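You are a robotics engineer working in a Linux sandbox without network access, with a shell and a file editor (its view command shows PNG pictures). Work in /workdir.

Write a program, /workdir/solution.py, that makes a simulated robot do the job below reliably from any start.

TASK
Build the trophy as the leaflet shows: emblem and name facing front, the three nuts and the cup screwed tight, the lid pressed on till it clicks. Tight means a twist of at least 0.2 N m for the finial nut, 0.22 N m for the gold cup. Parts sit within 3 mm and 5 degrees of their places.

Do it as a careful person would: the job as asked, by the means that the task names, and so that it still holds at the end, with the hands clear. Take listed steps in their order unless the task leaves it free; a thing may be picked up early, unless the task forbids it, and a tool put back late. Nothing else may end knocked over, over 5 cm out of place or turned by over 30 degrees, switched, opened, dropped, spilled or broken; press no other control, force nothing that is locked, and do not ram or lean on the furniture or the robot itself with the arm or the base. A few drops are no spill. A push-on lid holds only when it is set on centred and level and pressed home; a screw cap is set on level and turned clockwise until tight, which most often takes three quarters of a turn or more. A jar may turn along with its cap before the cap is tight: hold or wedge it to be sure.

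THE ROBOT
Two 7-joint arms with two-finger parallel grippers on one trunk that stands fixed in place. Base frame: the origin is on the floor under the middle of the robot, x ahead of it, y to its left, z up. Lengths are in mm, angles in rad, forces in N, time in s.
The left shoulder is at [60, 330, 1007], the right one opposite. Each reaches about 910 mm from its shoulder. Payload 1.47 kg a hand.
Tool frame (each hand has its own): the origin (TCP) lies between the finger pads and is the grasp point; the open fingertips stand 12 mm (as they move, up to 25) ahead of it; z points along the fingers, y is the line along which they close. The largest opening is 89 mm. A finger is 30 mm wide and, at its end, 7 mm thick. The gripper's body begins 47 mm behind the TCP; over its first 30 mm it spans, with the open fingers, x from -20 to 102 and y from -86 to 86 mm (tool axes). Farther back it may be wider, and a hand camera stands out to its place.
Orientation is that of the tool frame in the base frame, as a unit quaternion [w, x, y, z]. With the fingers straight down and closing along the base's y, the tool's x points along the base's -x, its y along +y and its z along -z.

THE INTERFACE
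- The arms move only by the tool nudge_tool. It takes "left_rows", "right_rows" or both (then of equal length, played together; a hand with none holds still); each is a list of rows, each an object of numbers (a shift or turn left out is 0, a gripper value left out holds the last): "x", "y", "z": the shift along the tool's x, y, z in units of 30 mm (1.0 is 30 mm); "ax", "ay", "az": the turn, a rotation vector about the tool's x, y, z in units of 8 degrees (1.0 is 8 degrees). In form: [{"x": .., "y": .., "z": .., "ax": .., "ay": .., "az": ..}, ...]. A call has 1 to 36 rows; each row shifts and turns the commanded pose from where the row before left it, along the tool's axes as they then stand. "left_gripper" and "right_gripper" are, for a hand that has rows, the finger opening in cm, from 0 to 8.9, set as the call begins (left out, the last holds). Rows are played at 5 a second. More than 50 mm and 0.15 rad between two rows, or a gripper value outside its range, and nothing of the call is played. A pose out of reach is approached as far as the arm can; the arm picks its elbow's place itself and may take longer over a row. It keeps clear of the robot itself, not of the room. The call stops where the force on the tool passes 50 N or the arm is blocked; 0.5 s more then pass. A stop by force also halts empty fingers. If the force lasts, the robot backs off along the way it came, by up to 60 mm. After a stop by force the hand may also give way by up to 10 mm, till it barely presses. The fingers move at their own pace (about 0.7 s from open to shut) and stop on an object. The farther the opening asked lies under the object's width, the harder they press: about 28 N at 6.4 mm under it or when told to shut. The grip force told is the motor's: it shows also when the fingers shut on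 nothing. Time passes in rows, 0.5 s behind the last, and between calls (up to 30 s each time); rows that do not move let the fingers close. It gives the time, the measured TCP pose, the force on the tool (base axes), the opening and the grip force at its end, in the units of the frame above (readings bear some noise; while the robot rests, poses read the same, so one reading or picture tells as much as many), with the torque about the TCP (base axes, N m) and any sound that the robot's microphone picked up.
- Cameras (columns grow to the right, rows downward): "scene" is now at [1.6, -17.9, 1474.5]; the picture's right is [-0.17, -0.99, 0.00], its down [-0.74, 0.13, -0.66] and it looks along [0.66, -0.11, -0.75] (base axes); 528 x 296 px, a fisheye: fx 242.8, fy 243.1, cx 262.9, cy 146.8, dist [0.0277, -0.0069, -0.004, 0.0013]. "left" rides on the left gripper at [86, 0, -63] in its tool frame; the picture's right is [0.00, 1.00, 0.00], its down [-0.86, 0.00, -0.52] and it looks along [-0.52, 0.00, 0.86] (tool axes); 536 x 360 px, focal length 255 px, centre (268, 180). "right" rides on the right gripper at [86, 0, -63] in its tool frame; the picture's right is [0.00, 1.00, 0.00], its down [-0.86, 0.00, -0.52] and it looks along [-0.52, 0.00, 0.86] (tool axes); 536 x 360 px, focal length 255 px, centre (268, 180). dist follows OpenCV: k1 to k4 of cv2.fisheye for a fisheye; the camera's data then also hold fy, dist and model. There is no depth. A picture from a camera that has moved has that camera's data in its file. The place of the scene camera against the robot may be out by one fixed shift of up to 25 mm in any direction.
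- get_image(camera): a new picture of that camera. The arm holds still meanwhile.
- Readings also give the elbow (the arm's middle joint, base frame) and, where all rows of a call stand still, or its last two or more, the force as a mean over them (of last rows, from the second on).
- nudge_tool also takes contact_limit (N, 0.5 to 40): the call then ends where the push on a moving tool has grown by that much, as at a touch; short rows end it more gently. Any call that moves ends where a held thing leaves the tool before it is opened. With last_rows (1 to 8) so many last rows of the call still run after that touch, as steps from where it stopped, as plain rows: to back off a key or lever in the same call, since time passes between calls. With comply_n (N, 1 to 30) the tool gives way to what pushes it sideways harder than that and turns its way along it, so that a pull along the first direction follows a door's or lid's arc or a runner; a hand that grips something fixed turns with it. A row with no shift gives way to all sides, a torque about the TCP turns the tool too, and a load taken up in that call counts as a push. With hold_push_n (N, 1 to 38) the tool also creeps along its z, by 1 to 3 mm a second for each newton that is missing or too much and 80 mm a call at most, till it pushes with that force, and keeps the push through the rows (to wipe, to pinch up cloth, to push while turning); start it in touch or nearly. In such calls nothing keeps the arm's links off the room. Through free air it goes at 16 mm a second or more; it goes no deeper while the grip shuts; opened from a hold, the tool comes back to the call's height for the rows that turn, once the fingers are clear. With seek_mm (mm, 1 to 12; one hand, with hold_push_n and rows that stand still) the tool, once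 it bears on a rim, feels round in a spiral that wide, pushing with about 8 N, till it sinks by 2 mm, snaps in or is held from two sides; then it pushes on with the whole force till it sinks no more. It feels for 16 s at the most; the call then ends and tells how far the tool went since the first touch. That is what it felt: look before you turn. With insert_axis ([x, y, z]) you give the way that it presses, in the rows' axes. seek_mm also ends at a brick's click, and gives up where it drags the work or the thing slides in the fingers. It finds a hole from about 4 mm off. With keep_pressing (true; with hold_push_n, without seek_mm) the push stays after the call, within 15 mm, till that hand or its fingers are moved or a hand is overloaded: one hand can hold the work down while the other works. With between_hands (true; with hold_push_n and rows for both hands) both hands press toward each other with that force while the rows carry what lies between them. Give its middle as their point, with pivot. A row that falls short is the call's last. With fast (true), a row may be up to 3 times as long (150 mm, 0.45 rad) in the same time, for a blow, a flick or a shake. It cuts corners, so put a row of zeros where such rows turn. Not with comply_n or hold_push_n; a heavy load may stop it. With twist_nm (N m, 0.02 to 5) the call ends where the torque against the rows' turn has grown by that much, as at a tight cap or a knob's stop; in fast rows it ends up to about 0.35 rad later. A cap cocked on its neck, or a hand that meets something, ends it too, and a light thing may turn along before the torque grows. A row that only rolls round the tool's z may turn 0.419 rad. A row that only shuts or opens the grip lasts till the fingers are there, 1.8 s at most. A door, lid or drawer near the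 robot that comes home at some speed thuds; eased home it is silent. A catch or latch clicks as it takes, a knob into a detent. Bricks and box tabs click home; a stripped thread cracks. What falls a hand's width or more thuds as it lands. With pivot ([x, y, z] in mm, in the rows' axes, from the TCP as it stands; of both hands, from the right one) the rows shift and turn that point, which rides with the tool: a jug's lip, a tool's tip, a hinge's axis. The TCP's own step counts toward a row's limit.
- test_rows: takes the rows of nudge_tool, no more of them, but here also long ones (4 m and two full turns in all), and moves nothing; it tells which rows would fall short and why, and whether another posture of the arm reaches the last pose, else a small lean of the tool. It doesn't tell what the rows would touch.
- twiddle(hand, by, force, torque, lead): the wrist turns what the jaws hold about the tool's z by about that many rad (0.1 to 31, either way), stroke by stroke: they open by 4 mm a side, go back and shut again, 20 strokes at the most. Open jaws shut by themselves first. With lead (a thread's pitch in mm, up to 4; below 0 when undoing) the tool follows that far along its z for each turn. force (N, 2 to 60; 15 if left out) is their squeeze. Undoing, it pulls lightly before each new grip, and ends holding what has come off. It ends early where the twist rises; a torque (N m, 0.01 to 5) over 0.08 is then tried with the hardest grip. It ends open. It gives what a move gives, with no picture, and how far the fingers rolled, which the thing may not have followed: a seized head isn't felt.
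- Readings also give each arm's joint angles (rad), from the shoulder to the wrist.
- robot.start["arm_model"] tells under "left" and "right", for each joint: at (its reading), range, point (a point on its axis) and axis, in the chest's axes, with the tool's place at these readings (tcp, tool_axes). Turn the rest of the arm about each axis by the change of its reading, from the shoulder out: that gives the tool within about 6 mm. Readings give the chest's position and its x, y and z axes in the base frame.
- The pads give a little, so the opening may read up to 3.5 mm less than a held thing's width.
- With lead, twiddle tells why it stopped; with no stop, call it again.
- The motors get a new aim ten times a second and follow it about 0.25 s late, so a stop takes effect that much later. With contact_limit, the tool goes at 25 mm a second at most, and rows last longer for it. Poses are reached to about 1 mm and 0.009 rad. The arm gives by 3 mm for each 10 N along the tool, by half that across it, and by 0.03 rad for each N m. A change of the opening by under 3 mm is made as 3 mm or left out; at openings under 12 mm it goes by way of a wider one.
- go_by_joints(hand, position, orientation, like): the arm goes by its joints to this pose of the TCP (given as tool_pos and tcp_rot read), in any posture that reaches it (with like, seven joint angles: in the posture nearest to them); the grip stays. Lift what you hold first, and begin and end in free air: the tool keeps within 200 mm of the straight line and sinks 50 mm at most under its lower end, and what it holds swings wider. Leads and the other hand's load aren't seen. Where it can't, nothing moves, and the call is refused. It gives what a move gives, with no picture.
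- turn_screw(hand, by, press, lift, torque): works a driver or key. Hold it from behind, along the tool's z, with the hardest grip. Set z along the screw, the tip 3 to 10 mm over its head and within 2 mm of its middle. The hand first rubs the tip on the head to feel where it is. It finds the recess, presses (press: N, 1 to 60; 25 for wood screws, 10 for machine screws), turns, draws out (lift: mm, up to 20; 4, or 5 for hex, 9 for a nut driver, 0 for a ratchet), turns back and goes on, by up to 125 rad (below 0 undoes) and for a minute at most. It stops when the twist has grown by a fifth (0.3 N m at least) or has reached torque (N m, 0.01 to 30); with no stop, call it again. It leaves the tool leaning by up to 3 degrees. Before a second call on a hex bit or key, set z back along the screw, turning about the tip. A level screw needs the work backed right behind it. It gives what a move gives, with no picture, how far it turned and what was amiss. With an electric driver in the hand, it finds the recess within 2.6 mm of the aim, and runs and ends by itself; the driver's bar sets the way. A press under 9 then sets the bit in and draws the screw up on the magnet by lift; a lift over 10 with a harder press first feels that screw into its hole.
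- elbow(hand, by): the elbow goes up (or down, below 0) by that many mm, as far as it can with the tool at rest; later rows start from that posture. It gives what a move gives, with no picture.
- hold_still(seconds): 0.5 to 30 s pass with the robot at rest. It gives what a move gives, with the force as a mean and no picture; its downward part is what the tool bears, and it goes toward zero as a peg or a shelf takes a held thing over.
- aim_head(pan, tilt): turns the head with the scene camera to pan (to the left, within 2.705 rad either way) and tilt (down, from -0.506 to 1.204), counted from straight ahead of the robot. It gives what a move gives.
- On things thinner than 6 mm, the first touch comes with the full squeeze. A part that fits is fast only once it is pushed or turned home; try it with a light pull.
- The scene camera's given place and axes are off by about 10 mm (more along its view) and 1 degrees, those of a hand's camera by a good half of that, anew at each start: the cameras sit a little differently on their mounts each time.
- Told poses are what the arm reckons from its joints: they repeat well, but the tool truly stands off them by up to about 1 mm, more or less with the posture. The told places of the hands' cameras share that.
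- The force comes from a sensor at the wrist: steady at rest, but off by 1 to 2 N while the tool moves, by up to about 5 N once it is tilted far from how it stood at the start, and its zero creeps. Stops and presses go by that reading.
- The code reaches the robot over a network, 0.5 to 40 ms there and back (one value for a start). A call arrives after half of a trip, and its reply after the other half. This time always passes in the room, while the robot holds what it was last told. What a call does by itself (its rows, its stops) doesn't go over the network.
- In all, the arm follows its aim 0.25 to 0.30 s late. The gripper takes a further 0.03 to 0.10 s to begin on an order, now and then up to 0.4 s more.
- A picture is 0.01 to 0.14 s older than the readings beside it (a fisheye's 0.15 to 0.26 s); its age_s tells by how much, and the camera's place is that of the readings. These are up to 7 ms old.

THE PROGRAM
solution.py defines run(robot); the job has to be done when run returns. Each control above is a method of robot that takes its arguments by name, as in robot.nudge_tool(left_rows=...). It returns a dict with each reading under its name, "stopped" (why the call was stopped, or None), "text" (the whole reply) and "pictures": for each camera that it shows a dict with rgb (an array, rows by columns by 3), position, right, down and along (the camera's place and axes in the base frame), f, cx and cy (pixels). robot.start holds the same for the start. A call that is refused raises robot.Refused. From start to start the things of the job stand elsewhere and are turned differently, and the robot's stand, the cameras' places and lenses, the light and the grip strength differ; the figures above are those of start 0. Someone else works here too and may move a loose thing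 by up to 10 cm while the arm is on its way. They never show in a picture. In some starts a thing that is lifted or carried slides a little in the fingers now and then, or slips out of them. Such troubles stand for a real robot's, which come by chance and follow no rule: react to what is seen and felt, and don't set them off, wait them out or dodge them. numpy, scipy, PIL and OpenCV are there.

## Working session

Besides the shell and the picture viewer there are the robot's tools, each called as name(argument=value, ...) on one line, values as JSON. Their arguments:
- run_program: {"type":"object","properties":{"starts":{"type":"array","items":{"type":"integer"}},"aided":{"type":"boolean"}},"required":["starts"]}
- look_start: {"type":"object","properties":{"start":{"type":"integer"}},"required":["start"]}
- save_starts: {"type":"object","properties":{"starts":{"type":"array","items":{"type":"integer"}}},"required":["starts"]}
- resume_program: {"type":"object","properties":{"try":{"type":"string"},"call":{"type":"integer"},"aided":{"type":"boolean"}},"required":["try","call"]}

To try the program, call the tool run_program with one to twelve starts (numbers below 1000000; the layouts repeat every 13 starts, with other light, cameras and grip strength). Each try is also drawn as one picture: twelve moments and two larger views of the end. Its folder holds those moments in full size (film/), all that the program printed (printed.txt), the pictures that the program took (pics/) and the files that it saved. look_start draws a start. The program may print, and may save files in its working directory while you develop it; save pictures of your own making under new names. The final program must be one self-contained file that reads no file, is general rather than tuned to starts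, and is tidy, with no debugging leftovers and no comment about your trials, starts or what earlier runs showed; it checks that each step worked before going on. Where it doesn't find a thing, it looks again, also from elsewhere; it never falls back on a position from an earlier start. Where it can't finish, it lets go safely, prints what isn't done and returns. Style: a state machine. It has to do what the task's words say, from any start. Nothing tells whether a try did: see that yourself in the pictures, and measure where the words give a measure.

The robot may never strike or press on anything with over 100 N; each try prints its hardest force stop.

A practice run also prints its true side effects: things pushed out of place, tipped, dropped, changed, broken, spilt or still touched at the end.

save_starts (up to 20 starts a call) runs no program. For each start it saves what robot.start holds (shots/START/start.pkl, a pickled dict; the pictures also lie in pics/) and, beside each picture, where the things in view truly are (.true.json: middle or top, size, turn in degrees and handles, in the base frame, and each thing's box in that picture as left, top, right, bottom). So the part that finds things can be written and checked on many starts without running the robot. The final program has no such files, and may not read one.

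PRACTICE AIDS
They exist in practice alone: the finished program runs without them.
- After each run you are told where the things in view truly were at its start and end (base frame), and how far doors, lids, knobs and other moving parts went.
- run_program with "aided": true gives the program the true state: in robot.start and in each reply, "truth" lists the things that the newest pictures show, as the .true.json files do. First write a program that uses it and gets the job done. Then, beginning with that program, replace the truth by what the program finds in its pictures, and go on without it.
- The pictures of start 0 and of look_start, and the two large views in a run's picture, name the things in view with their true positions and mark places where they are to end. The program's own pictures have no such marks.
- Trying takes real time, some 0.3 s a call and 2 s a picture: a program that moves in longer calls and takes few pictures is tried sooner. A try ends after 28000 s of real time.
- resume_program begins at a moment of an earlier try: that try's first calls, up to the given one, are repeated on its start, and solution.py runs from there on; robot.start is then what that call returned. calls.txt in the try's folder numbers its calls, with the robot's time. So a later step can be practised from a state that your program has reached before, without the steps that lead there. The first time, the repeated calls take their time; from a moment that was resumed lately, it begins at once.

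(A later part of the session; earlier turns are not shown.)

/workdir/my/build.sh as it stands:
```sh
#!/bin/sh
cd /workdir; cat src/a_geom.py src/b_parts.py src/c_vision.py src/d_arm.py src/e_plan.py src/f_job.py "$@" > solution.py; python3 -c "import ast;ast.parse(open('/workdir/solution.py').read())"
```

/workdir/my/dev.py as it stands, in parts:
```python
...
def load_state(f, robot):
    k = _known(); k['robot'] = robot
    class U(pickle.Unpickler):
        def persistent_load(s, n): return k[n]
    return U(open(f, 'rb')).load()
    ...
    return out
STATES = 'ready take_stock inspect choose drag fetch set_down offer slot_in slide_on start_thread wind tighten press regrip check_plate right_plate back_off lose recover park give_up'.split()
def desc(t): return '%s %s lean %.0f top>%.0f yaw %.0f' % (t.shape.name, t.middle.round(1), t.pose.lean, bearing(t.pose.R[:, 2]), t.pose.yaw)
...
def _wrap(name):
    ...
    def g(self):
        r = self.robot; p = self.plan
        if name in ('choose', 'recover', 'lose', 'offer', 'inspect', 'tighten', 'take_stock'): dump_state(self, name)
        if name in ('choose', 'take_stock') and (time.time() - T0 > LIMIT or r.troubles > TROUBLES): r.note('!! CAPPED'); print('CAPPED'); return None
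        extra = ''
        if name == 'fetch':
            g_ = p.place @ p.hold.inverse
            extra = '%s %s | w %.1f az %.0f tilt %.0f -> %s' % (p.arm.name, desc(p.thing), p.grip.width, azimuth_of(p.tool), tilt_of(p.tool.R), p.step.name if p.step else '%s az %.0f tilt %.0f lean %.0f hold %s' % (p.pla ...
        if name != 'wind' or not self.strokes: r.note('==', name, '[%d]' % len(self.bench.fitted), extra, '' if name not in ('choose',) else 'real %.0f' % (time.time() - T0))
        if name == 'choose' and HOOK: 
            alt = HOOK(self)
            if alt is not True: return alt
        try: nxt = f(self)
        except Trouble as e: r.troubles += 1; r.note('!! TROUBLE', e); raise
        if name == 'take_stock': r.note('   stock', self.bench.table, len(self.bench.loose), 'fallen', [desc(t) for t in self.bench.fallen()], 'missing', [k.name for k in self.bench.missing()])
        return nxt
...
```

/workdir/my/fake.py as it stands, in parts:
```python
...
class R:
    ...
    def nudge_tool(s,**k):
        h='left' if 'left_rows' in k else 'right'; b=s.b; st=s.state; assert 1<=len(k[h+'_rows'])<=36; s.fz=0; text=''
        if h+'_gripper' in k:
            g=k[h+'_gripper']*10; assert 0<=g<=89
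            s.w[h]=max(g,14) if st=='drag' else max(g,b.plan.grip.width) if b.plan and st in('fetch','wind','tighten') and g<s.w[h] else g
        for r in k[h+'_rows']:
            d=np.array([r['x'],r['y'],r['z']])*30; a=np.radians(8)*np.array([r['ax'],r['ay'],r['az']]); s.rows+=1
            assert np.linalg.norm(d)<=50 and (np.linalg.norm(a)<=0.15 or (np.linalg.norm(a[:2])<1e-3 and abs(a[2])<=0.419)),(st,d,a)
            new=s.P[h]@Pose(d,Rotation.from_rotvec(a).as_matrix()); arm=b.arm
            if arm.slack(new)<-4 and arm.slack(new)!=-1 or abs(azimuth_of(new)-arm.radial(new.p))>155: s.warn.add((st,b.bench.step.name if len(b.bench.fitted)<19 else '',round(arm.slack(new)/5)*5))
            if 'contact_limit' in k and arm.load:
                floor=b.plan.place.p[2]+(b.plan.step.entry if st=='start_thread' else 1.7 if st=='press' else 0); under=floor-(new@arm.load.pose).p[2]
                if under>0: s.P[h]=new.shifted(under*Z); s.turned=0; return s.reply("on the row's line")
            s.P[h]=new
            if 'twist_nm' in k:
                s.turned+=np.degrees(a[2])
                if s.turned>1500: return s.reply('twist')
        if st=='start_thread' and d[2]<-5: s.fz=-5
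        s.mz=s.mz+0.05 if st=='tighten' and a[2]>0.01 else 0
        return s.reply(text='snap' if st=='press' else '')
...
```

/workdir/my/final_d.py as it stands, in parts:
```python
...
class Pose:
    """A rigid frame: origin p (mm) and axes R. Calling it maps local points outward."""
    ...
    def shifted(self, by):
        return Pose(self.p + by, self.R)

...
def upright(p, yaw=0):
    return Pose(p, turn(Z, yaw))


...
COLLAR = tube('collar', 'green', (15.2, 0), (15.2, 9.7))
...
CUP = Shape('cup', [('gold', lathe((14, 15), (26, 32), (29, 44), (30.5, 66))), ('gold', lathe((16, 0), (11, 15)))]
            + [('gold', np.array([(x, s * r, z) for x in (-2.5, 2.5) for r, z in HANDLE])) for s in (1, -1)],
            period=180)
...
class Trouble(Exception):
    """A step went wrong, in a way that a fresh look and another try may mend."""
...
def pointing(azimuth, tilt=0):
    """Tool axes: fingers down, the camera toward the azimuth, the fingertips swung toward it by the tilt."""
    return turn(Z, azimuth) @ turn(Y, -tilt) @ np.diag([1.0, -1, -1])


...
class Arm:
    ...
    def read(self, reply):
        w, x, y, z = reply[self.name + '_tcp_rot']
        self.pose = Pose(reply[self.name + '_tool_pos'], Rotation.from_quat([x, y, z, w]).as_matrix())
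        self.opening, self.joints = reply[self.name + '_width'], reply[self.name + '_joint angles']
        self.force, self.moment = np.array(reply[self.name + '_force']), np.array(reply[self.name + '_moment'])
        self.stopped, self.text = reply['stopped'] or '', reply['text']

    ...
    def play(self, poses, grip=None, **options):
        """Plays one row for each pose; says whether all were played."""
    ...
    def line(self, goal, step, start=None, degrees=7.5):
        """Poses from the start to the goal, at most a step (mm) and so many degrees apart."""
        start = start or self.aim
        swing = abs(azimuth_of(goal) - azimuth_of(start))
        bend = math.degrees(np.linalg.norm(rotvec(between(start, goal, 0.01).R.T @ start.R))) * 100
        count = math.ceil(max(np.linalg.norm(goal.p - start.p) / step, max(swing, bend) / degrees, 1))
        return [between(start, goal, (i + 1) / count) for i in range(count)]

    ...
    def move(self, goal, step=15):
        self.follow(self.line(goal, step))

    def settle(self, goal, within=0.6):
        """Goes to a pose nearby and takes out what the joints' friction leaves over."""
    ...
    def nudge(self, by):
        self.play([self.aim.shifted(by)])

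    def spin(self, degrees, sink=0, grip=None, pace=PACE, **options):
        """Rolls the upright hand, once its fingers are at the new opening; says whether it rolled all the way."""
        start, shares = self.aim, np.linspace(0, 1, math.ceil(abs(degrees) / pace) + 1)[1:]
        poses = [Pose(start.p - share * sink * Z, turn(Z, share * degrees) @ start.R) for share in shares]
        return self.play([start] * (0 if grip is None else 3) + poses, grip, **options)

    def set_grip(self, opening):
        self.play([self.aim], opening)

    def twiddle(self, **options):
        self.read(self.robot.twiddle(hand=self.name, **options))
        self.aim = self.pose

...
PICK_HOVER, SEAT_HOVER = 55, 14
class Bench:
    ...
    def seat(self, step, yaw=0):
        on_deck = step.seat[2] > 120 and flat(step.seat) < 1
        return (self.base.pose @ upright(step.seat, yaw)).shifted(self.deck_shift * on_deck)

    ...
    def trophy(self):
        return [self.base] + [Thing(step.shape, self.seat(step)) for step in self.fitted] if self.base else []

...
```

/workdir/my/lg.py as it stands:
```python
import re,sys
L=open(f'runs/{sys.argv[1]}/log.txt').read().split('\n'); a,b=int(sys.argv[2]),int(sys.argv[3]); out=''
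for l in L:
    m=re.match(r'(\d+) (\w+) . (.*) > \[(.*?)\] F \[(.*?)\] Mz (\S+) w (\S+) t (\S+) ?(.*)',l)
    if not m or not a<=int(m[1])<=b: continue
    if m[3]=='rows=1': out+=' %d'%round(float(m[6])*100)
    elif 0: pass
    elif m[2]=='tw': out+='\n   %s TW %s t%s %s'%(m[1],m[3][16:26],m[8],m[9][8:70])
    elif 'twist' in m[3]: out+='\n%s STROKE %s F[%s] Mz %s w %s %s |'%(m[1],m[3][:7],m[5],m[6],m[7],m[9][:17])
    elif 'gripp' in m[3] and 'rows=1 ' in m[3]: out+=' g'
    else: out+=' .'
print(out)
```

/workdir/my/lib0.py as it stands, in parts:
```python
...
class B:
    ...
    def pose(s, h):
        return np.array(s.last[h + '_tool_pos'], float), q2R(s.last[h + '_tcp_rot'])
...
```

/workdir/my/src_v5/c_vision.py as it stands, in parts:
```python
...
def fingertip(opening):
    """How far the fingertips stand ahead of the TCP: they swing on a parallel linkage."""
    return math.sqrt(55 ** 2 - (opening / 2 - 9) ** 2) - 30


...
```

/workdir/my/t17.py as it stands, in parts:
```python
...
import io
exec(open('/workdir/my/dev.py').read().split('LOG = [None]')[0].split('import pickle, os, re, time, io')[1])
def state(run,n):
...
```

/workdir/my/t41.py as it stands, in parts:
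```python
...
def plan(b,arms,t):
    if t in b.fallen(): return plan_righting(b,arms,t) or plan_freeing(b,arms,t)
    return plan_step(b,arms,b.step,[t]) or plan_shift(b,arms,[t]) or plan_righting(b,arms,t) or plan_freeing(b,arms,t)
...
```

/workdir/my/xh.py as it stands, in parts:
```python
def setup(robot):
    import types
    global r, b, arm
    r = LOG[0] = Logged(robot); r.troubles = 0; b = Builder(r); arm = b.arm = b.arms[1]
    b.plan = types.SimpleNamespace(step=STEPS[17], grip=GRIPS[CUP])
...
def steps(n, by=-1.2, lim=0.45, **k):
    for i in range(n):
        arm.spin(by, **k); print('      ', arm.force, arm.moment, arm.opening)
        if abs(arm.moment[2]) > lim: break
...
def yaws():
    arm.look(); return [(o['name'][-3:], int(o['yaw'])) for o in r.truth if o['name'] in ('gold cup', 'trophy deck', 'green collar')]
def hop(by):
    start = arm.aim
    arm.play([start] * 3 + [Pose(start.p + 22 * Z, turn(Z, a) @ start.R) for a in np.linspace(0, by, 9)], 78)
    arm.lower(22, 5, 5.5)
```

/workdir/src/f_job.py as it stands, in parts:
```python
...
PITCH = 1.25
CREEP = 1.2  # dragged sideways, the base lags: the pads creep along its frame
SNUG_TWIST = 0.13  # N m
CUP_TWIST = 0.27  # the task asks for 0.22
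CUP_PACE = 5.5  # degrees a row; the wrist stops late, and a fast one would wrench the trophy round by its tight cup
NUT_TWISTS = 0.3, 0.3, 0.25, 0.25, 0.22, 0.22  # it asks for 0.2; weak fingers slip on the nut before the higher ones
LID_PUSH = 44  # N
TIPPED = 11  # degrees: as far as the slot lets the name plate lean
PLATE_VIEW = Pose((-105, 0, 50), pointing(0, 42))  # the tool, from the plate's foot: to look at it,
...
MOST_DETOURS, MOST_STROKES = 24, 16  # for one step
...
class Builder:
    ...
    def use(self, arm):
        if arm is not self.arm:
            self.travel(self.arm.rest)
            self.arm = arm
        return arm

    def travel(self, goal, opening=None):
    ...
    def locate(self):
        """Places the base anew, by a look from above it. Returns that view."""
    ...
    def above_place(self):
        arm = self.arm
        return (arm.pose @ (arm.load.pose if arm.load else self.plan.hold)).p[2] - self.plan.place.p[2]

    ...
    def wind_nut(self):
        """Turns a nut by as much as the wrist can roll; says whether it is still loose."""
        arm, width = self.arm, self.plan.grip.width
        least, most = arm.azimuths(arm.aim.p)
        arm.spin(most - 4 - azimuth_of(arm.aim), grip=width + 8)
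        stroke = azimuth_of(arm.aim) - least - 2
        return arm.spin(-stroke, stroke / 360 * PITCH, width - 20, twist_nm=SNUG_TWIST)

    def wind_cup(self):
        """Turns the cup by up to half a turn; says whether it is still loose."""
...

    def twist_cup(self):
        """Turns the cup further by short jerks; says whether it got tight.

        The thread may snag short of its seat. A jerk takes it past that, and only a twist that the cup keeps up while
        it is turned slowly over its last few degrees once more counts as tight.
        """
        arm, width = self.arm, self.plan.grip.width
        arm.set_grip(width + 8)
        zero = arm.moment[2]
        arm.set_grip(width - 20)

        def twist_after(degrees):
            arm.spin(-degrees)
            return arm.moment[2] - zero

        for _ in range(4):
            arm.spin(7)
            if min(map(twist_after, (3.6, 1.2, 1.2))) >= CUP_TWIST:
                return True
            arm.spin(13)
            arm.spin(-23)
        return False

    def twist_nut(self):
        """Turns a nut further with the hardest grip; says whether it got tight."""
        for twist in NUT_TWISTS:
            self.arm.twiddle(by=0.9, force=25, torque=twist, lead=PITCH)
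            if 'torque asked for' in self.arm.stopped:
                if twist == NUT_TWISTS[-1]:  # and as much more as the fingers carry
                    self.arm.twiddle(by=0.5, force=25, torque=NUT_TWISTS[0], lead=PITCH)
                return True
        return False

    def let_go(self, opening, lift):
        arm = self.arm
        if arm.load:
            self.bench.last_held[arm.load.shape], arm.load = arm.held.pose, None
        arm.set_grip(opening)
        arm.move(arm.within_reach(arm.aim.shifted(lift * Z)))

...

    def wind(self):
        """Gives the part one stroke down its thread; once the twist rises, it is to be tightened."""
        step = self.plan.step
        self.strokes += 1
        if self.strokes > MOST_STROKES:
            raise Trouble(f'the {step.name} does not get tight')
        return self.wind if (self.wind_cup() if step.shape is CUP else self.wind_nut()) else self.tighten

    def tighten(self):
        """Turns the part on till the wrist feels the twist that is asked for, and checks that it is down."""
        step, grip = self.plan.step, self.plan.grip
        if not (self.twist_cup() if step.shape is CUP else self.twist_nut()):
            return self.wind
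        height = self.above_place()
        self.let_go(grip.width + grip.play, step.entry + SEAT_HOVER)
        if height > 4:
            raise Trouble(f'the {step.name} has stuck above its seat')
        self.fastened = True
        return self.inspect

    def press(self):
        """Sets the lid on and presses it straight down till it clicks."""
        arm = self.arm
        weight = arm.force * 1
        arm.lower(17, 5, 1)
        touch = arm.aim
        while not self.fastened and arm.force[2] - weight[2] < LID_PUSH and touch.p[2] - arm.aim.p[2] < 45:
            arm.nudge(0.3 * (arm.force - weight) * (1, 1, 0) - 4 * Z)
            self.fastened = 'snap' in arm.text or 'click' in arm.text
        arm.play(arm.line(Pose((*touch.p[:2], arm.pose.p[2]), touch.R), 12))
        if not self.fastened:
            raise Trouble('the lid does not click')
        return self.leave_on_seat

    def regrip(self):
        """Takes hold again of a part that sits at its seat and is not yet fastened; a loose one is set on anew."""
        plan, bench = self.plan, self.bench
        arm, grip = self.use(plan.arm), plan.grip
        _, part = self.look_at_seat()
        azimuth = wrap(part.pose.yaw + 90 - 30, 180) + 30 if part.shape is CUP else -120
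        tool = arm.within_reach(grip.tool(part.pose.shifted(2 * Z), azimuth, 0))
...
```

```bash
cd /workdir && python3 - <<'E'
import re
p='src/f_job.py'; s=open(p).read()
a=s.index("    def twist_cup(self):"); b=s.index("    def twist_nut(self):")
s=s[:a]+s[b:]
a=s.index("    def twist_nut(self):"); b=s.index("    def let_go(self")
s=s[:a]+s[b:]
a=s.index("    def wind(self):"); b=s.index("    def press(self):")
s=s[:a]+'''    def wind(self):
        """Gives the part one stroke down its thread; once the twist rises, it is to be tightened."""
        step = self.plan.step
        self.strokes += 1
        if self.strokes > MOST_STROKES:
            raise Trouble(f'the {step.name} does not get tight')
        if step.shape is CUP:
            return self.wind if self.wind_cup() else self.tighten_cup
        return self.wind if self.wind_nut() else self.tighten_nut

    def tighten_nut(self):
        """Turns a nut on with the hardest grip, till the wrist feels the twist that is asked for."""
        for twist in NUT_TWISTS:
            self.arm.twiddle(by=0.9, force=25, torque=twist, lead=PITCH)
            if 'torque asked for' in self.arm.stopped:
                if twist == NUT_TWISTS[-1]:  # and as much more as the fingers carry
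                    self.arm.twiddle(by=0.5, force=25, torque=NUT_TWISTS[0], lead=PITCH)
                return self.leave_tight
        return self.wind

    def tighten_cup(self):
        """Turns the cup on by small steps. At its seat the twist grows gently; a sudden rise is only a snag."""
        arm, width = self.arm, self.plan.grip.width
        arm.set_grip(width + 8)
        zero, twists = arm.moment[2], []
        arm.spin(7, grip=width - 20)
        for degrees in [3.6] + [1.2] * 30:
            arm.spin(-degrees)
            twists = twists[-2:] + [max(arm.moment[2] - zero, 0.05)]
            if len(twists) == 3 and twists[2] > 2 * twists[0] + 0.12:
                return self.ease_collar
            if len(twists) == 3 and min(twists) >= CUP_TWIST:
                return self.leave_tight
        return self.wind

    def ease_collar(self):
        """Frees the cup from the loose collar that it has caught on: a fingertip brushes the collar round a little."""
        grip = self.plan.grip
        self.arm.spin(10)
        self.let_go(grip.width + grip.play, 30)
        self.detours += 1
        if self.detours > MOST_DETOURS:
            return self.give_up
        arm = self.use(self.arms[1])
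        self.locate()
        azimuth = COLLAR_SIDES[self.detours % len(COLLAR_SIDES)]
        collar, R = upright(self.bench.trophy[-1].middle, azimuth), pointing(0, 57)
        touch, beside, beyond, past = (collar @ Pose((x - COLLAR.radius, y, 0) - R @ (15, 0, fingertip(1)), R)
                                       for x, y in ((0, 0), (-12, 0), (3, 0), (0, 6)))
        self.travel(beside.shifted(collar.R @ (-50 * X)), 1)
        arm.settle(beside)
        arm.play(arm.line(beyond, 2), contact_limit=3)
        arm.aim = arm.pose
        arm.nudge(collar.R @ (1, 6, 0))
        arm.move(beside.shifted(collar.R @ (-50 * X)))
        return self.inspect

    def leave_tight(self):
        """Lets go of a part that has become tight, and checks that it has come down to its seat."""
        step, grip, height = self.plan.step, self.plan.grip, self.above_place()
        self.let_go(grip.width + grip.play, step.entry + SEAT_HOVER)
        if height > 4:
            raise Trouble(f'the {step.name} has stuck above its seat')
        self.fastened = True
        return self.inspect

'''+s[b:]
s=s.replace("NUT_TWISTS = 0.3","COLLAR_SIDES = 95, -45  # the azimuths from which the right hand gets under the cup\nNUT_TWISTS = 0.3",1)
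open(p,'w').write(s)
p='my/dev.py'; s=open(p).read()
s=s.replace("wind tighten press","wind tighten_nut tighten_cup ease_collar leave_tight press").replace("'inspect', 'tighten',","'inspect', 'tighten_cup',")
open(p,'w').write(s)
E
ls runs/05[01]_start135 | head -30; ls runs/047_start135 | grep '^s0' | tail -8; grep -n "class Mount" -A14 src/c_vision.py
```

```text
runs/050_start135:
calls.txt
film
film.png
log.txt
p0035_right.pkl
p0044_right.pkl
p0053_right.pkl
pics
printed.txt
solution.py

runs/051_start135:
calls.txt
film
film.png
log.txt
p0001_right.pkl
p0006_right.pkl
p0009_right.pkl
p0012_right.pkl
p0015_right.pkl
p0018_right.pkl
p0021_right.pkl
p0024_right.pkl
p0026_right.pkl
pics
printed.txt
solution.py
s0544_choose.pkl
s0564_choose.pkl
s0570_offer.pkl
s0603_tighten.pkl
s0611_inspect.pkl
s0613_choose.pkl
s0619_offer.pkl
s0630_inspect.pkl
10:class Mount:
11-    """The correction to a hand camera's told place, in the camera's own axes."""
12-
13-    def __init__(self):
14-        self.pose, self.known = Pose(), False
15-
16-
17-class View:
18-    """A hand camera's picture, with the channels in which the parts' edges show."""
19-
20-    def __init__(self, picture, mount, tool, opening):
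21-        u, _, vt = np.linalg.svd(np.c_[picture['right'], picture['down'], picture['along']])
22-        self.told, self.mount = Pose(picture['position'], u @ vt), mount
23-        self.f, self.centre = picture['f'], np.array([picture['cx'], picture['cy']]) - 0.5
24-        self.tool, self.opening = tool, opening
```

```bash
cd /workdir && cat > my/x135.py <<'E'
def run(robot):
    setup(robot)
    r.n, name, d = load_state('/workdir/runs/047_start135/s0603_tighten.pkl', r); b.__dict__.update(d); r.n = 0
    global arm
    for a in b.arms: a.read(robot.start); a.aim = a.pose
    arm = b.arm = b.plan.arm = b.arms[1]; b.detours = 0; b.strokes = 0
    b.bench.base.pose = upright((634, -53, b.bench.base.pose.p[2]), -11)
    print(len(b.bench.fitted), b.bench.seated, yaws())
    hop(-180); arm.spin(170, 0, 40); print(yaws())
    state = b.wind
    while state.__name__ not in ('choose', 'give_up') and r.n < 130:
        name = state.__name__; cur = state
        for n in STATES:
            if getattr(b, n) == state: name = n
        if name == 'choose': break
        state = state()
        if name in ('tighten_cup', 'inspect', 'regrip'): print(r.n, name, yaws(), [o['centre'] for o in r.truth if o['name'] in ('green collar', 'trophy deck')])
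E
my/build.sh my/dev.py my/xh.py my/x135.py
```

```text
(no output)
```

resume_program(try="046_start135", call=532, aided=true)

```text
start 135: the program ran to its end; ended at 1143 s after 91 calls; force stops 0; side effects: none; picture: runs/060_start135/film.png
truly, at the start (base frame, mm): gold ring middle [603.0, 39.0, 746.0], turned -82.0 degrees; gold ring middle [629.0, 107.0, 746.0], turned -109.0 degrees; blue column middle [734.0, 136.0, 775.0], turned -103.0 degrees; gold ring middle [604.0, 183.0, 746.0], turned -89.0 degrees; gold ring middle [672.0, 173.0, 746.0], turned -83.0 degrees; blue column middle [745.0, 195.0, 775.0], turned -102.0 degrees; gold ring middle [616.0, 294.0, 746.0], turned -82.0 degrees; gold ring middle [614.0, 239.0, 746.0], turned -91.0 degrees; green column middle [739.0, 284.0, 775.0], turned -100.0 degrees; emblem medallion middle [698.0, 376.0, 768.0], turned -84.0 degrees; name plate middle [609.0, 385.0, 763.0], turned -110.0 degrees; trophy deck middle [782.0, -225.0, 774.0], turned -83.0 degrees; cup stem middle [628.0, -327.0, 753.0], turned -106.0 degrees; green collar middle [607.0, -445.0, 745.0], turned -96.0 degrees; finial nut middle [598.0, -131.0, 753.0], turned -113.0 degrees; finial nut middle [652.0, -179.0, 753.0], turned -93.0 degrees
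truly, at the end (base frame, mm): blue column middle [596.0, -97.0, 816.0], turned -99.0 degrees; blue column middle [615.0, 2.0, 816.0], turned -99.0 degrees; name plate middle [562.0, -39.0, 786.0], turned -101.0 degrees; trophy deck middle [634.0, -53.0, 897.0], turned -101.0 degrees; cup stem middle [634.0, -54.0, 900.0], turned -87.0 degrees; finial nut middle [615.0, 2.0, 886.0], turned -120.0 degrees; finial nut middle [691.0, -64.0, 886.0], turned -107.0 degrees; finial nut middle [596.0, -97.0, 886.0], turned -21.0 degrees; gold cup middle [634.0, -53.0, 956.0], turned -2.0 degrees; cup lid middle [704.0, -424.0, 758.0], turned -68.0 degrees; trophy base middle [632.0, -52.0, 811.0], turned -101.0 degrees; plate holder middle [612.0, 385.0, 747.0], turned -110.0 degrees; leaflet middle [924.0, 329.0, 873.0], turned -99.0 degrees
17 True [('eck', -101), ('lar', -61), ('cup', 32)]
[('eck', -101), ('lar', -61), ('cup', -161)]
14 tighten_cup [('eck', -101), ('lar', -61), ('cup', 75)] [[634.0, -53.0, 897.0], [634.0, -53.0, 918.0]]
28 inspect [('eck', -101), ('cup', 83)] [[634.0, -53.0, 897.0]]
36 regrip [('eck', -101), ('lar', -81), ('cup', 83)] [[634.0, -53.0, 897.0], [635.0, -53.0, 918.0]]
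71 tighten_cup [('eck', -101), ('lar', -81), ('cup', 53)] [[634.0, -53.0, 897.0], [635.0, -53.0, 918.0]]
85 tighten_cup [('eck', -101), ('lar', -81), ('cup', -2)] [[634.0, -53.0, 897.0], [635.0, -53.0, 918.0]]
Fitted: cup
90 inspect [('eck', -101), ('cup', -2)] [[634.0, -53.0, 897.0]]
```

```bash
cd /workdir && python3 my/lg.py 060_start135 1 95; grep -n -E "^(1[5-9]|2[0-7]) |^==" runs/060_start135/log.txt | cut -c1-190
```

```text
 . . .
6 STROKE rows=34 F[-0.7, 2.0, 1.5] Mz 0.06 w 60.8 stopped in row 28 | g . 5 -2 2 -3 9 78 1 g . . . . . -20 . . . g . . g 4 1
38 STROKE rows=23 F[-0.3, 1.6, 0.1] Mz -0.03 w 60.8 stopped in row 5  | g . -2 3 3 0 4 6 6 -2 -2 6 -1 -2 6 6 5 5 3 1 1 5 -3 6 1 6 6 4 2 6 5 -3 6
73 STROKE rows=17 F[-0.1, -0.6, 0.3] Mz -0.02 w 60.5 stopped in row 14 | g . -1 14 16 16 21 20 27 32 36 39 g . .
6:== wind [17]  
8:== tighten_cup [17]  
17:15 picture right
18:== ease_collar [17]  
19:16 nu r rows=1 > [634.5, -52.3, 987.3] F [0.7, 0.6, 0.3] Mz 0.01 w 60.8 t 1069.8 
20:17 nu r rows=1 gripp=7.78 > [634.5, -52.2, 987.2] F [0.8, 0.4, 0.0] Mz 0.02 w 78.1 t 1070.7 
21:18 nu r rows=2 > [634.3, -52.4, 1017.0] F [0.9, 0.4, -0.2] Mz 0.01 w 78.1 t 1071.7 
22:19 nu r rows=3 gripp=8.9 > [634.5, -52.6, 1048.9] F [1.5, 0.9, 0.3] Mz 0.02 w 88.8 t 1073.9 
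23:20 picture right
25:21 nu r rows=15 gripp=0.1 > [560.5, 22.9, 919.0] F [0.6, 1.6, -0.2] Mz -0.19 w 0.0 t 1078.7 
26:22 nu r rows=5 > [595.3, -12.7, 918.6] F [0.5, 1.6, -0.3] Mz -0.18 w 0.0 t 1080.3 
27:23 nu r rows=8 conta=3 > [605.2, -21.4, 918.8] F [-1.1, 3.5, -0.3] Mz -0.2 w 0.0 t 1082.4 
28:24 nu r rows=1 > [609.5, -17.6, 919.2] F [-1.1, 3.8, -0.3] Mz -0.2 w 0.0 t 1083.2 
29:25 nu r rows=5 > [560.6, 20.9, 918.8] F [0.6, 1.5, -0.2] Mz -0.18 w 0.0 t 1084.7 
30:== inspect [17]  
31:26 nu r rows=4 > [560.4, 20.4, 986.8] F [0.9, 1.5, -0.6] Mz -0.2 w 0.0 t 1086.5 
32:27 nu r rows=11 gripp=8.9 > [634.2, -53.8, 1049.6] F [1.5, 1.1, 0.2] Mz 0.0 w 88.8 t 1089.4 
37:== regrip [17]  
47:== wind [17]  
49:== tighten_cup [17]  
85:== tighten_cup [17]  
99:== leave_tight [17]  
102:== inspect [17]  
```

View /workdir/runs/060_start135/film.png

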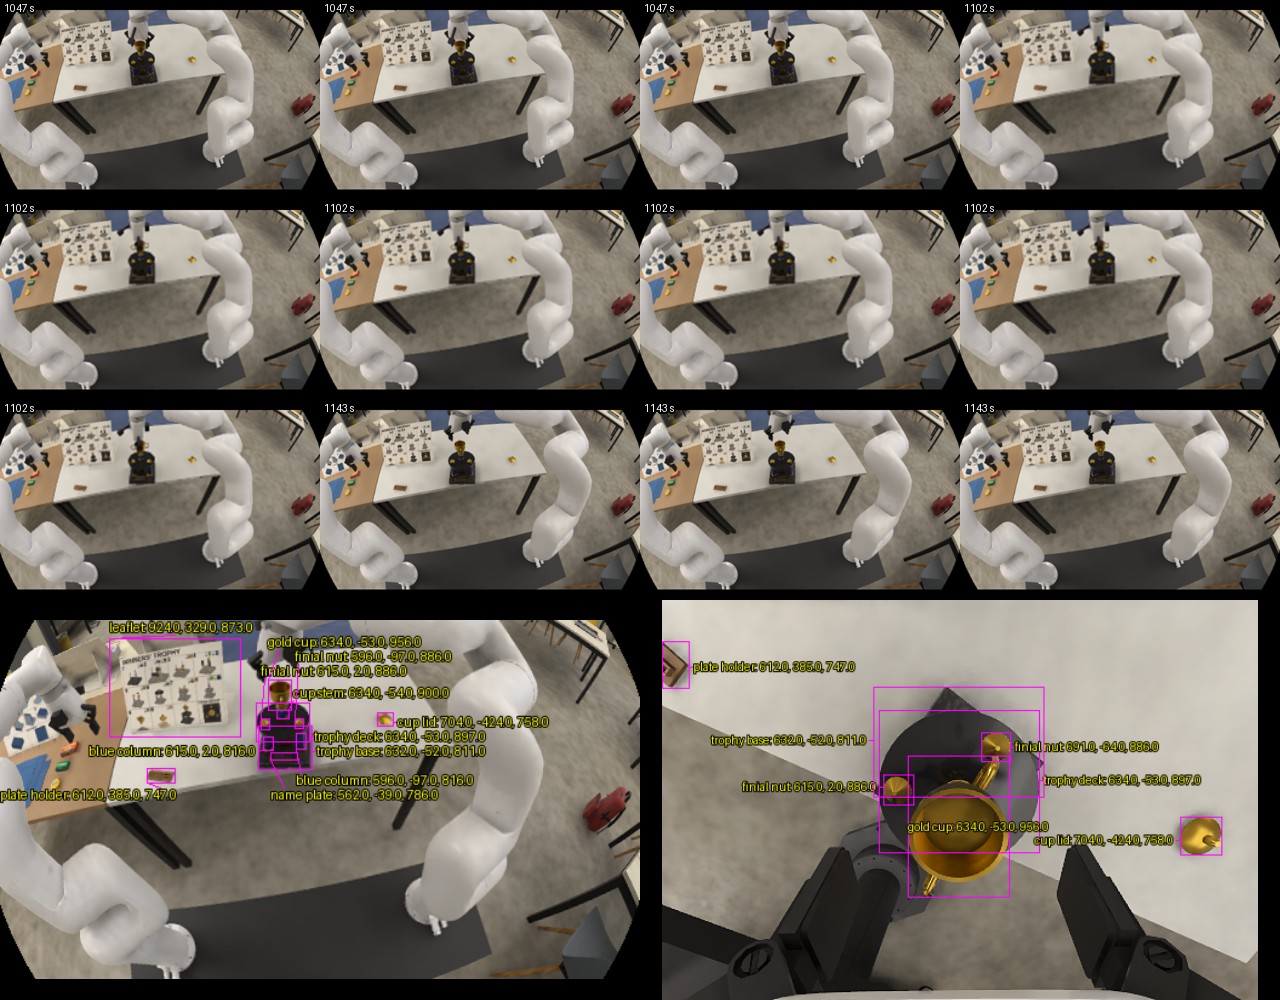

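```bash
cd /workdir && python3 - <<'E'
p='src/f_job.py'; s=open(p).read()
a=s.index("    def tighten_cup(self):"); b=s.index("    def leave_tight(self):")
s=s[:a]+'''    def tighten_cup(self):
        """Turns the cup on by small steps. At its seat the twist grows gently; a sudden rise is only a snag."""
        arm, width = self.arm, self.plan.grip.width
        arm.set_grip(width + 8)
        zero, twists = arm.moment[2], []
        arm.spin(7, grip=width - 20)
        for least in CUP_TWISTS:
            arm.spin(-1.2 if twists else -3.6)
            twists = twists[-2:] + [max(arm.moment[2] - zero, LOOSE_TWIST)]
            if len(twists) == 3 and twists[2] > 2 * twists[0] + SNUG_TWIST:
                return self.ease_collar
            if len(twists) == 3 and min(twists) >= least:
                return self.leave_tight
        return self.wind

    def ease_collar(self):
        """Frees the cup from the loose collar that it has caught on: a fingertip brushes the collar round a little."""
        grip = self.plan.grip
        self.arm.spin(10)
        self.let_go(grip.width + grip.play, 30)
        self.detours += 1
        if self.detours > MOST_DETOURS:
            return self.give_up
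        arm = self.use(self.arms[1])
        self.locate()
        collar = upright(self.bench.trophy[-1].middle, COLLAR_SIDES[self.detours % len(COLLAR_SIDES)])
        far, near, beyond = (collar @ COLLAR_TOUCH.shifted(depth * X) for depth in (-62, -12, 3))
        self.travel(far, 1)
        arm.settle(near)
        arm.play(arm.line(beyond, 2), contact_limit=3)
        arm.nudge(arm.pose.p - arm.aim.p + collar.R @ (1, 6, 0))
        arm.move(far)
        return self.inspect

'''+s[b:]
s=s.replace('''SNUG_TWIST = 0.13  # N m
CUP_TWIST = 0.27  # the task asks for 0.22
CUP_PACE = 5.5  # degrees a row; the wrist stops late, and a fast one would wrench the trophy round by its tight cup
COLLAR_SIDES = 95, -45  # the azimuths from which the right hand gets under the cup
NUT_TWISTS = 0.3, 0.3, 0.25, 0.25, 0.22, 0.22  # it asks for 0.2; weak fingers slip on the nut before the higher ones
''','''LOOSE_TWIST, SNUG_TWIST = 0.05, 0.13  # N m: what a running thread takes, and the rise that shows its end
NUT_TWISTS = 0.3, 0.3, 0.25, 0.25, 0.22, 0.22  # the task asks for 0.2; weak fingers slip before the higher ones
CUP_TWISTS = np.linspace(0.28, 0.23, 30)  # likewise, for the 0.22 that it asks of the cup
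CUP_PACE = 5.5  # degrees a row; the wrist stops late, and a fast one would wrench the trophy round by its tight cup
COLLAR_TOUCH = Pose(-COLLAR.radius * X, pointing(0, 57)) @ Pose((-15, 0, -fingertip(1)))  # the tool, from its middle
COLLAR_SIDES = 95, -45  # the azimuths at which the right hand gets under the cup
''')
open(p,'w').write(s)
E
cat > my/x135.py <<'E'
def run(robot):
    setup(robot)
    r.n, name, d = load_state('/workdir/runs/047_start135/s0603_tighten.pkl', r); b.__dict__.update(d); r.n = 0
    global arm
    for a in b.arms: a.read(robot.start); a.aim = a.pose
    arm = b.arm = b.plan.arm = b.arms[1]; b.detours = 1; b.strokes = 0
    b.bench.base.pose = upright((634, -53, b.bench.base.pose.p[2]), -11)
    print(len(b.bench.fitted), b.bench.seated, yaws())
    hop(-180); arm.spin(170, 0, 40); print(yaws())
    state = b.wind
    while r.n < 130:
        for n in STATES:
            if getattr(b, n) == state: name = n
        if name == 'choose': break
        state = state()
        if name in ('tighten_cup', 'regrip'): print(r.n, name, yaws(), [o['centre'] for o in r.truth if o['name'] in ('green collar', 'trophy deck')])
E
my/build.sh my/dev.py my/xh.py my/x135.py; awk 'length>120' src/*.py
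```

```text
(no output)
```

resume_program(try="046_start135", call=532, aided=true)

```text
start 135: the program ran to its end; ended at 1154 s after 89 calls; force stops 0; side effects: none; picture: runs/061_start135/film.png
truly, at the start (base frame, mm): gold ring middle [603.0, 39.0, 746.0], turned -82.0 degrees; gold ring middle [629.0, 107.0, 746.0], turned -109.0 degrees; blue column middle [734.0, 136.0, 775.0], turned -103.0 degrees; gold ring middle [604.0, 183.0, 746.0], turned -89.0 degrees; gold ring middle [672.0, 173.0, 746.0], turned -83.0 degrees; blue column middle [745.0, 195.0, 775.0], turned -102.0 degrees; gold ring middle [616.0, 294.0, 746.0], turned -82.0 degrees; gold ring middle [614.0, 239.0, 746.0], turned -91.0 degrees; green column middle [739.0, 284.0, 775.0], turned -100.0 degrees; emblem medallion middle [698.0, 376.0, 768.0], turned -84.0 degrees; name plate middle [609.0, 385.0, 763.0], turned -110.0 degrees; trophy deck middle [782.0, -225.0, 774.0], turned -83.0 degrees; cup stem middle [628.0, -327.0, 753.0], turned -106.0 degrees; green collar middle [607.0, -445.0, 745.0], turned -96.0 degrees; finial nut middle [598.0, -131.0, 753.0], turned -113.0 degrees; finial nut middle [652.0, -179.0, 753.0], turned -93.0 degrees
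truly, at the end (base frame, mm): blue column middle [596.0, -96.0, 816.0], turned -100.0 degrees; blue column middle [616.0, 2.0, 816.0], turned -99.0 degrees; name plate middle [562.0, -38.0, 786.0], turned -101.0 degrees; trophy deck middle [634.0, -53.0, 897.0], turned -102.0 degrees; cup stem middle [634.0, -53.0, 900.0], turned -87.0 degrees; finial nut middle [615.0, 2.0, 886.0], turned -120.0 degrees; finial nut middle [691.0, -64.0, 886.0], turned -107.0 degrees; finial nut middle [595.0, -96.0, 886.0], turned -21.0 degrees; gold cup middle [634.0, -53.0, 956.0], turned -6.0 degrees; cup lid middle [704.0, -424.0, 758.0], turned -68.0 degrees; trophy base middle [632.0, -52.0, 811.0], turned -101.0 degrees; plate holder middle [612.0, 385.0, 747.0], turned -110.0 degrees; leaflet middle [924.0, 329.0, 873.0], turned -99.0 degrees
17 True [('eck', -101), ('lar', -61), ('cup', 32)]
[('eck', -101), ('lar', -61), ('cup', -161)]
13 tighten_cup [('eck', -102), ('lar', -62), ('cup', 76)] [[634.0, -53.0, 897.0], [635.0, -53.0, 918.0]]
34 regrip [('eck', -102), ('lar', -86), ('cup', 84)] [[634.0, -53.0, 897.0], [634.0, -52.0, 918.0]]
46 tighten_cup [('eck', -102), ('lar', -86), ('cup', -3)] [[634.0, -53.0, 897.0], [634.0, -52.0, 918.0]]
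67 regrip [('eck', -102), ('lar', -86), ('cup', 6)] [[634.0, -53.0, 897.0], [634.0, -52.0, 918.0]]
84 tighten_cup [('eck', -102), ('lar', -86), ('cup', -6)] [[634.0, -53.0, 897.0], [634.0, -52.0, 918.0]]
Fitted: cup
```

```bash
cd /workdir && python3 my/lg.py 061_start135 1 95; grep -E "^(1[7-9]|2[0-7]|5[1-9]) " runs/061_start135/log.txt | cut -c1-190
```

```text
 . . .
6 STROKE rows=34 F[-0.8, 1.8, 0.9] Mz 0.04 w 60.8 stopped in row 28 | g . 5 6 -3 5 55 2 g . . . . . 47 . . . g . . g 7 6
36 STROKE rows=24 F[0.8, 0.7, 0.0] Mz -0.01 w 60.8 stopped in row 20 | g . 13 16 13 24 32 14 40 46 -11 g . . . . . -18 . . . g . . g 4 11
69 STROKE rows=9  F[-1.7, -1.5, 0.5] Mz -0.16 w 60.8 stopped in row 5  | g . 14 17 18 22 22 12 27 35 21 28 47 51 48 g . .
17 nu r rows=2 > [634.8, -52.1, 1016.3] F [0.6, 0.6, -0.2] Mz 0.02 w 78.1 t 1071.0 
18 nu r rows=3 gripp=8.9 > [634.6, -52.6, 1048.5] F [1.4, 1.1, 0.3] Mz 0.0 w 88.8 t 1073.2 
19 picture right
20 nu r rows=15 gripp=0.1 > [643.9, -158.7, 919.7] F [3.3, 1.7, 0.3] Mz 0.46 w 0.0 t 1078.1 
21 nu r rows=5 > [639.3, -107.9, 918.6] F [3.2, 1.5, 0.4] Mz 0.46 w 0.0 t 1079.7 
22 nu r rows=8 conta=3 > [638.1, -94.8, 918.5] F [2.9, -1.2, 0.4] Mz 0.48 w 0.0 t 1081.8 
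23 nu r rows=1 > [631.9, -94.8, 918.6] F [3.7, -0.3, 0.5] Mz 0.47 w 0.0 t 1082.5 
24 nu r rows=5 > [643.9, -157.8, 919.1] F [3.1, 2.1, 0.3] Mz 0.46 w 0.0 t 1084.1 
25 nu r rows=4 > [643.2, -157.6, 987.1] F [3.4, 1.6, 0.4] Mz 0.47 w 0.0 t 1085.9 
26 nu r rows=11 gripp=8.9 > [633.7, -52.5, 1049.3] F [1.0, 1.6, 0.5] Mz -0.01 w 88.8 t 1088.8 
27 picture right
51 nu r rows=4 gripp=8.9 > [633.4, -52.5, 1049.2] F [1.4, 1.3, 0.4] Mz 0.02 w 88.8 t 1114.1 
52 picture right
53 nu r rows=15 gripp=0.1 > [558.7, 22.3, 918.8] F [0.7, 1.9, 0.0] Mz -0.21 w 0.0 t 1118.2 
54 nu r rows=5 > [594.9, -13.0, 919.1] F [0.8, 1.7, -0.2] Mz -0.21 w 0.0 t 1119.7 
55 nu r rows=8 conta=3 > [603.8, -20.5, 919.2] F [0.5, 2.7, -0.4] Mz -0.21 w 0.0 t 1122.2 TOUCH8
56 nu r rows=1 > [606.3, -14.9, 918.7] F [0.6, 1.7, -0.4] Mz -0.18 w 0.0 t 1123.0 
57 nu r rows=5 > [557.1, 25.3, 918.2] F [0.5, 1.8, -0.3] Mz -0.21 w 0.0 t 1124.6 
58 nu r rows=4 > [557.3, 24.7, 987.3] F [0.8, 1.8, 0.0] Mz -0.21 w 0.0 t 1126.5 
59 nu r rows=11 gripp=8.9 > [633.0, -51.6, 1048.7] F [1.2, 1.2, 0.5] Mz 0.01 w 88.8 t 1129.5 
```

```bash
cd /workdir && python3 - <<'E'
p='src/f_job.py'; s=open(p).read()
a=s.index("    def tighten_cup(self):"); b=s.index("    def ease_collar(self):")
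s=s[:a]+'''    def tighten_cup(self):
        """Turns the cup on by small steps. At its seat the twist grows gently; a sudden rise is only a snag."""
        arm, width = self.arm, self.plan.grip.width
        arm.set_grip(width + 8)
        zero, peaks = arm.moment[2], []
        arm.spin(7, grip=width - 20)
        for least in CUP_TWISTS:
            arm.spin(-1.2 if peaks else -3.6)
            peaks.append(max(arm.moment[2] - zero, LOOSE_TWIST, *peaks))
            if len(peaks) > 2 and peaks[-1] > 2 * peaks[-3] + SNUG_TWIST:
                return self.ease_collar
            if len(peaks) > 2 and peaks[-2] >= least:
                return self.leave_tight
        return self.wind

'''+s[b:]
open(p,'w').write(s)
p='my/fake.py'; s=open(p).read()
s=s.replace("st in('fetch','wind','tighten')","st in('fetch','wind','tighten_cup')").replace("s.mz+0.05 if st=='tighten'","s.mz+0.03 if st=='tighten_cup'")
open(p,'w').write(s)
E
my/build.sh; awk 'length>120' solution.py; head -5 my/lib.py; cd my && time python3 fake.py 0 3; cd ..; python3 -m pyflakes solution.py 2>&1 | head
```

```text
import sys,glob,pickle,json,time
for f in ('a_geom','b_parts','c_vision','d_arm','e_plan','f_job'): exec(compile(open(f'/workdir/src/{f}.py').read(),f,'exec'))
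cv2.setNumThreads(1)
NAMES={'gold ring':RING,'blue column':BLUE_COLUMN,'green column':GREEN_COLUMN,'emblem medallion':MEDALLION,'name plate':FULL_HOLDER,'trophy deck':DECK,'cup stem':STEM,'finial nut':NUT,'gold cup':CUP}
def truth(s):
0 calls 435 rows 3410 cpu 11 *nut t0; *nut t0; *ring t0; *medallion t31; *cup t31 [('check_plate', '', -65), ('check_plate', '', -25), ('park', '', -30)]
3 calls 435 rows 3400 cpu 12 *nut t0; *ring t0; *nut t0; *medallion t31; *cup t31 [('check_plate', '', -65), ('check_plate', '', -25), ('park', '', -30)]
python3.13: No module named pyflakes
real	0m13.349s
user	0m23.286s
sys	0m0.563s
```

```bash
cd /workdir && cp solution.py my/final_e.py && my/build.sh my/dev.py && df -h /workdir | tail -1
```

```text
/dev/vda        252G  7.3G   74G   9% /
```

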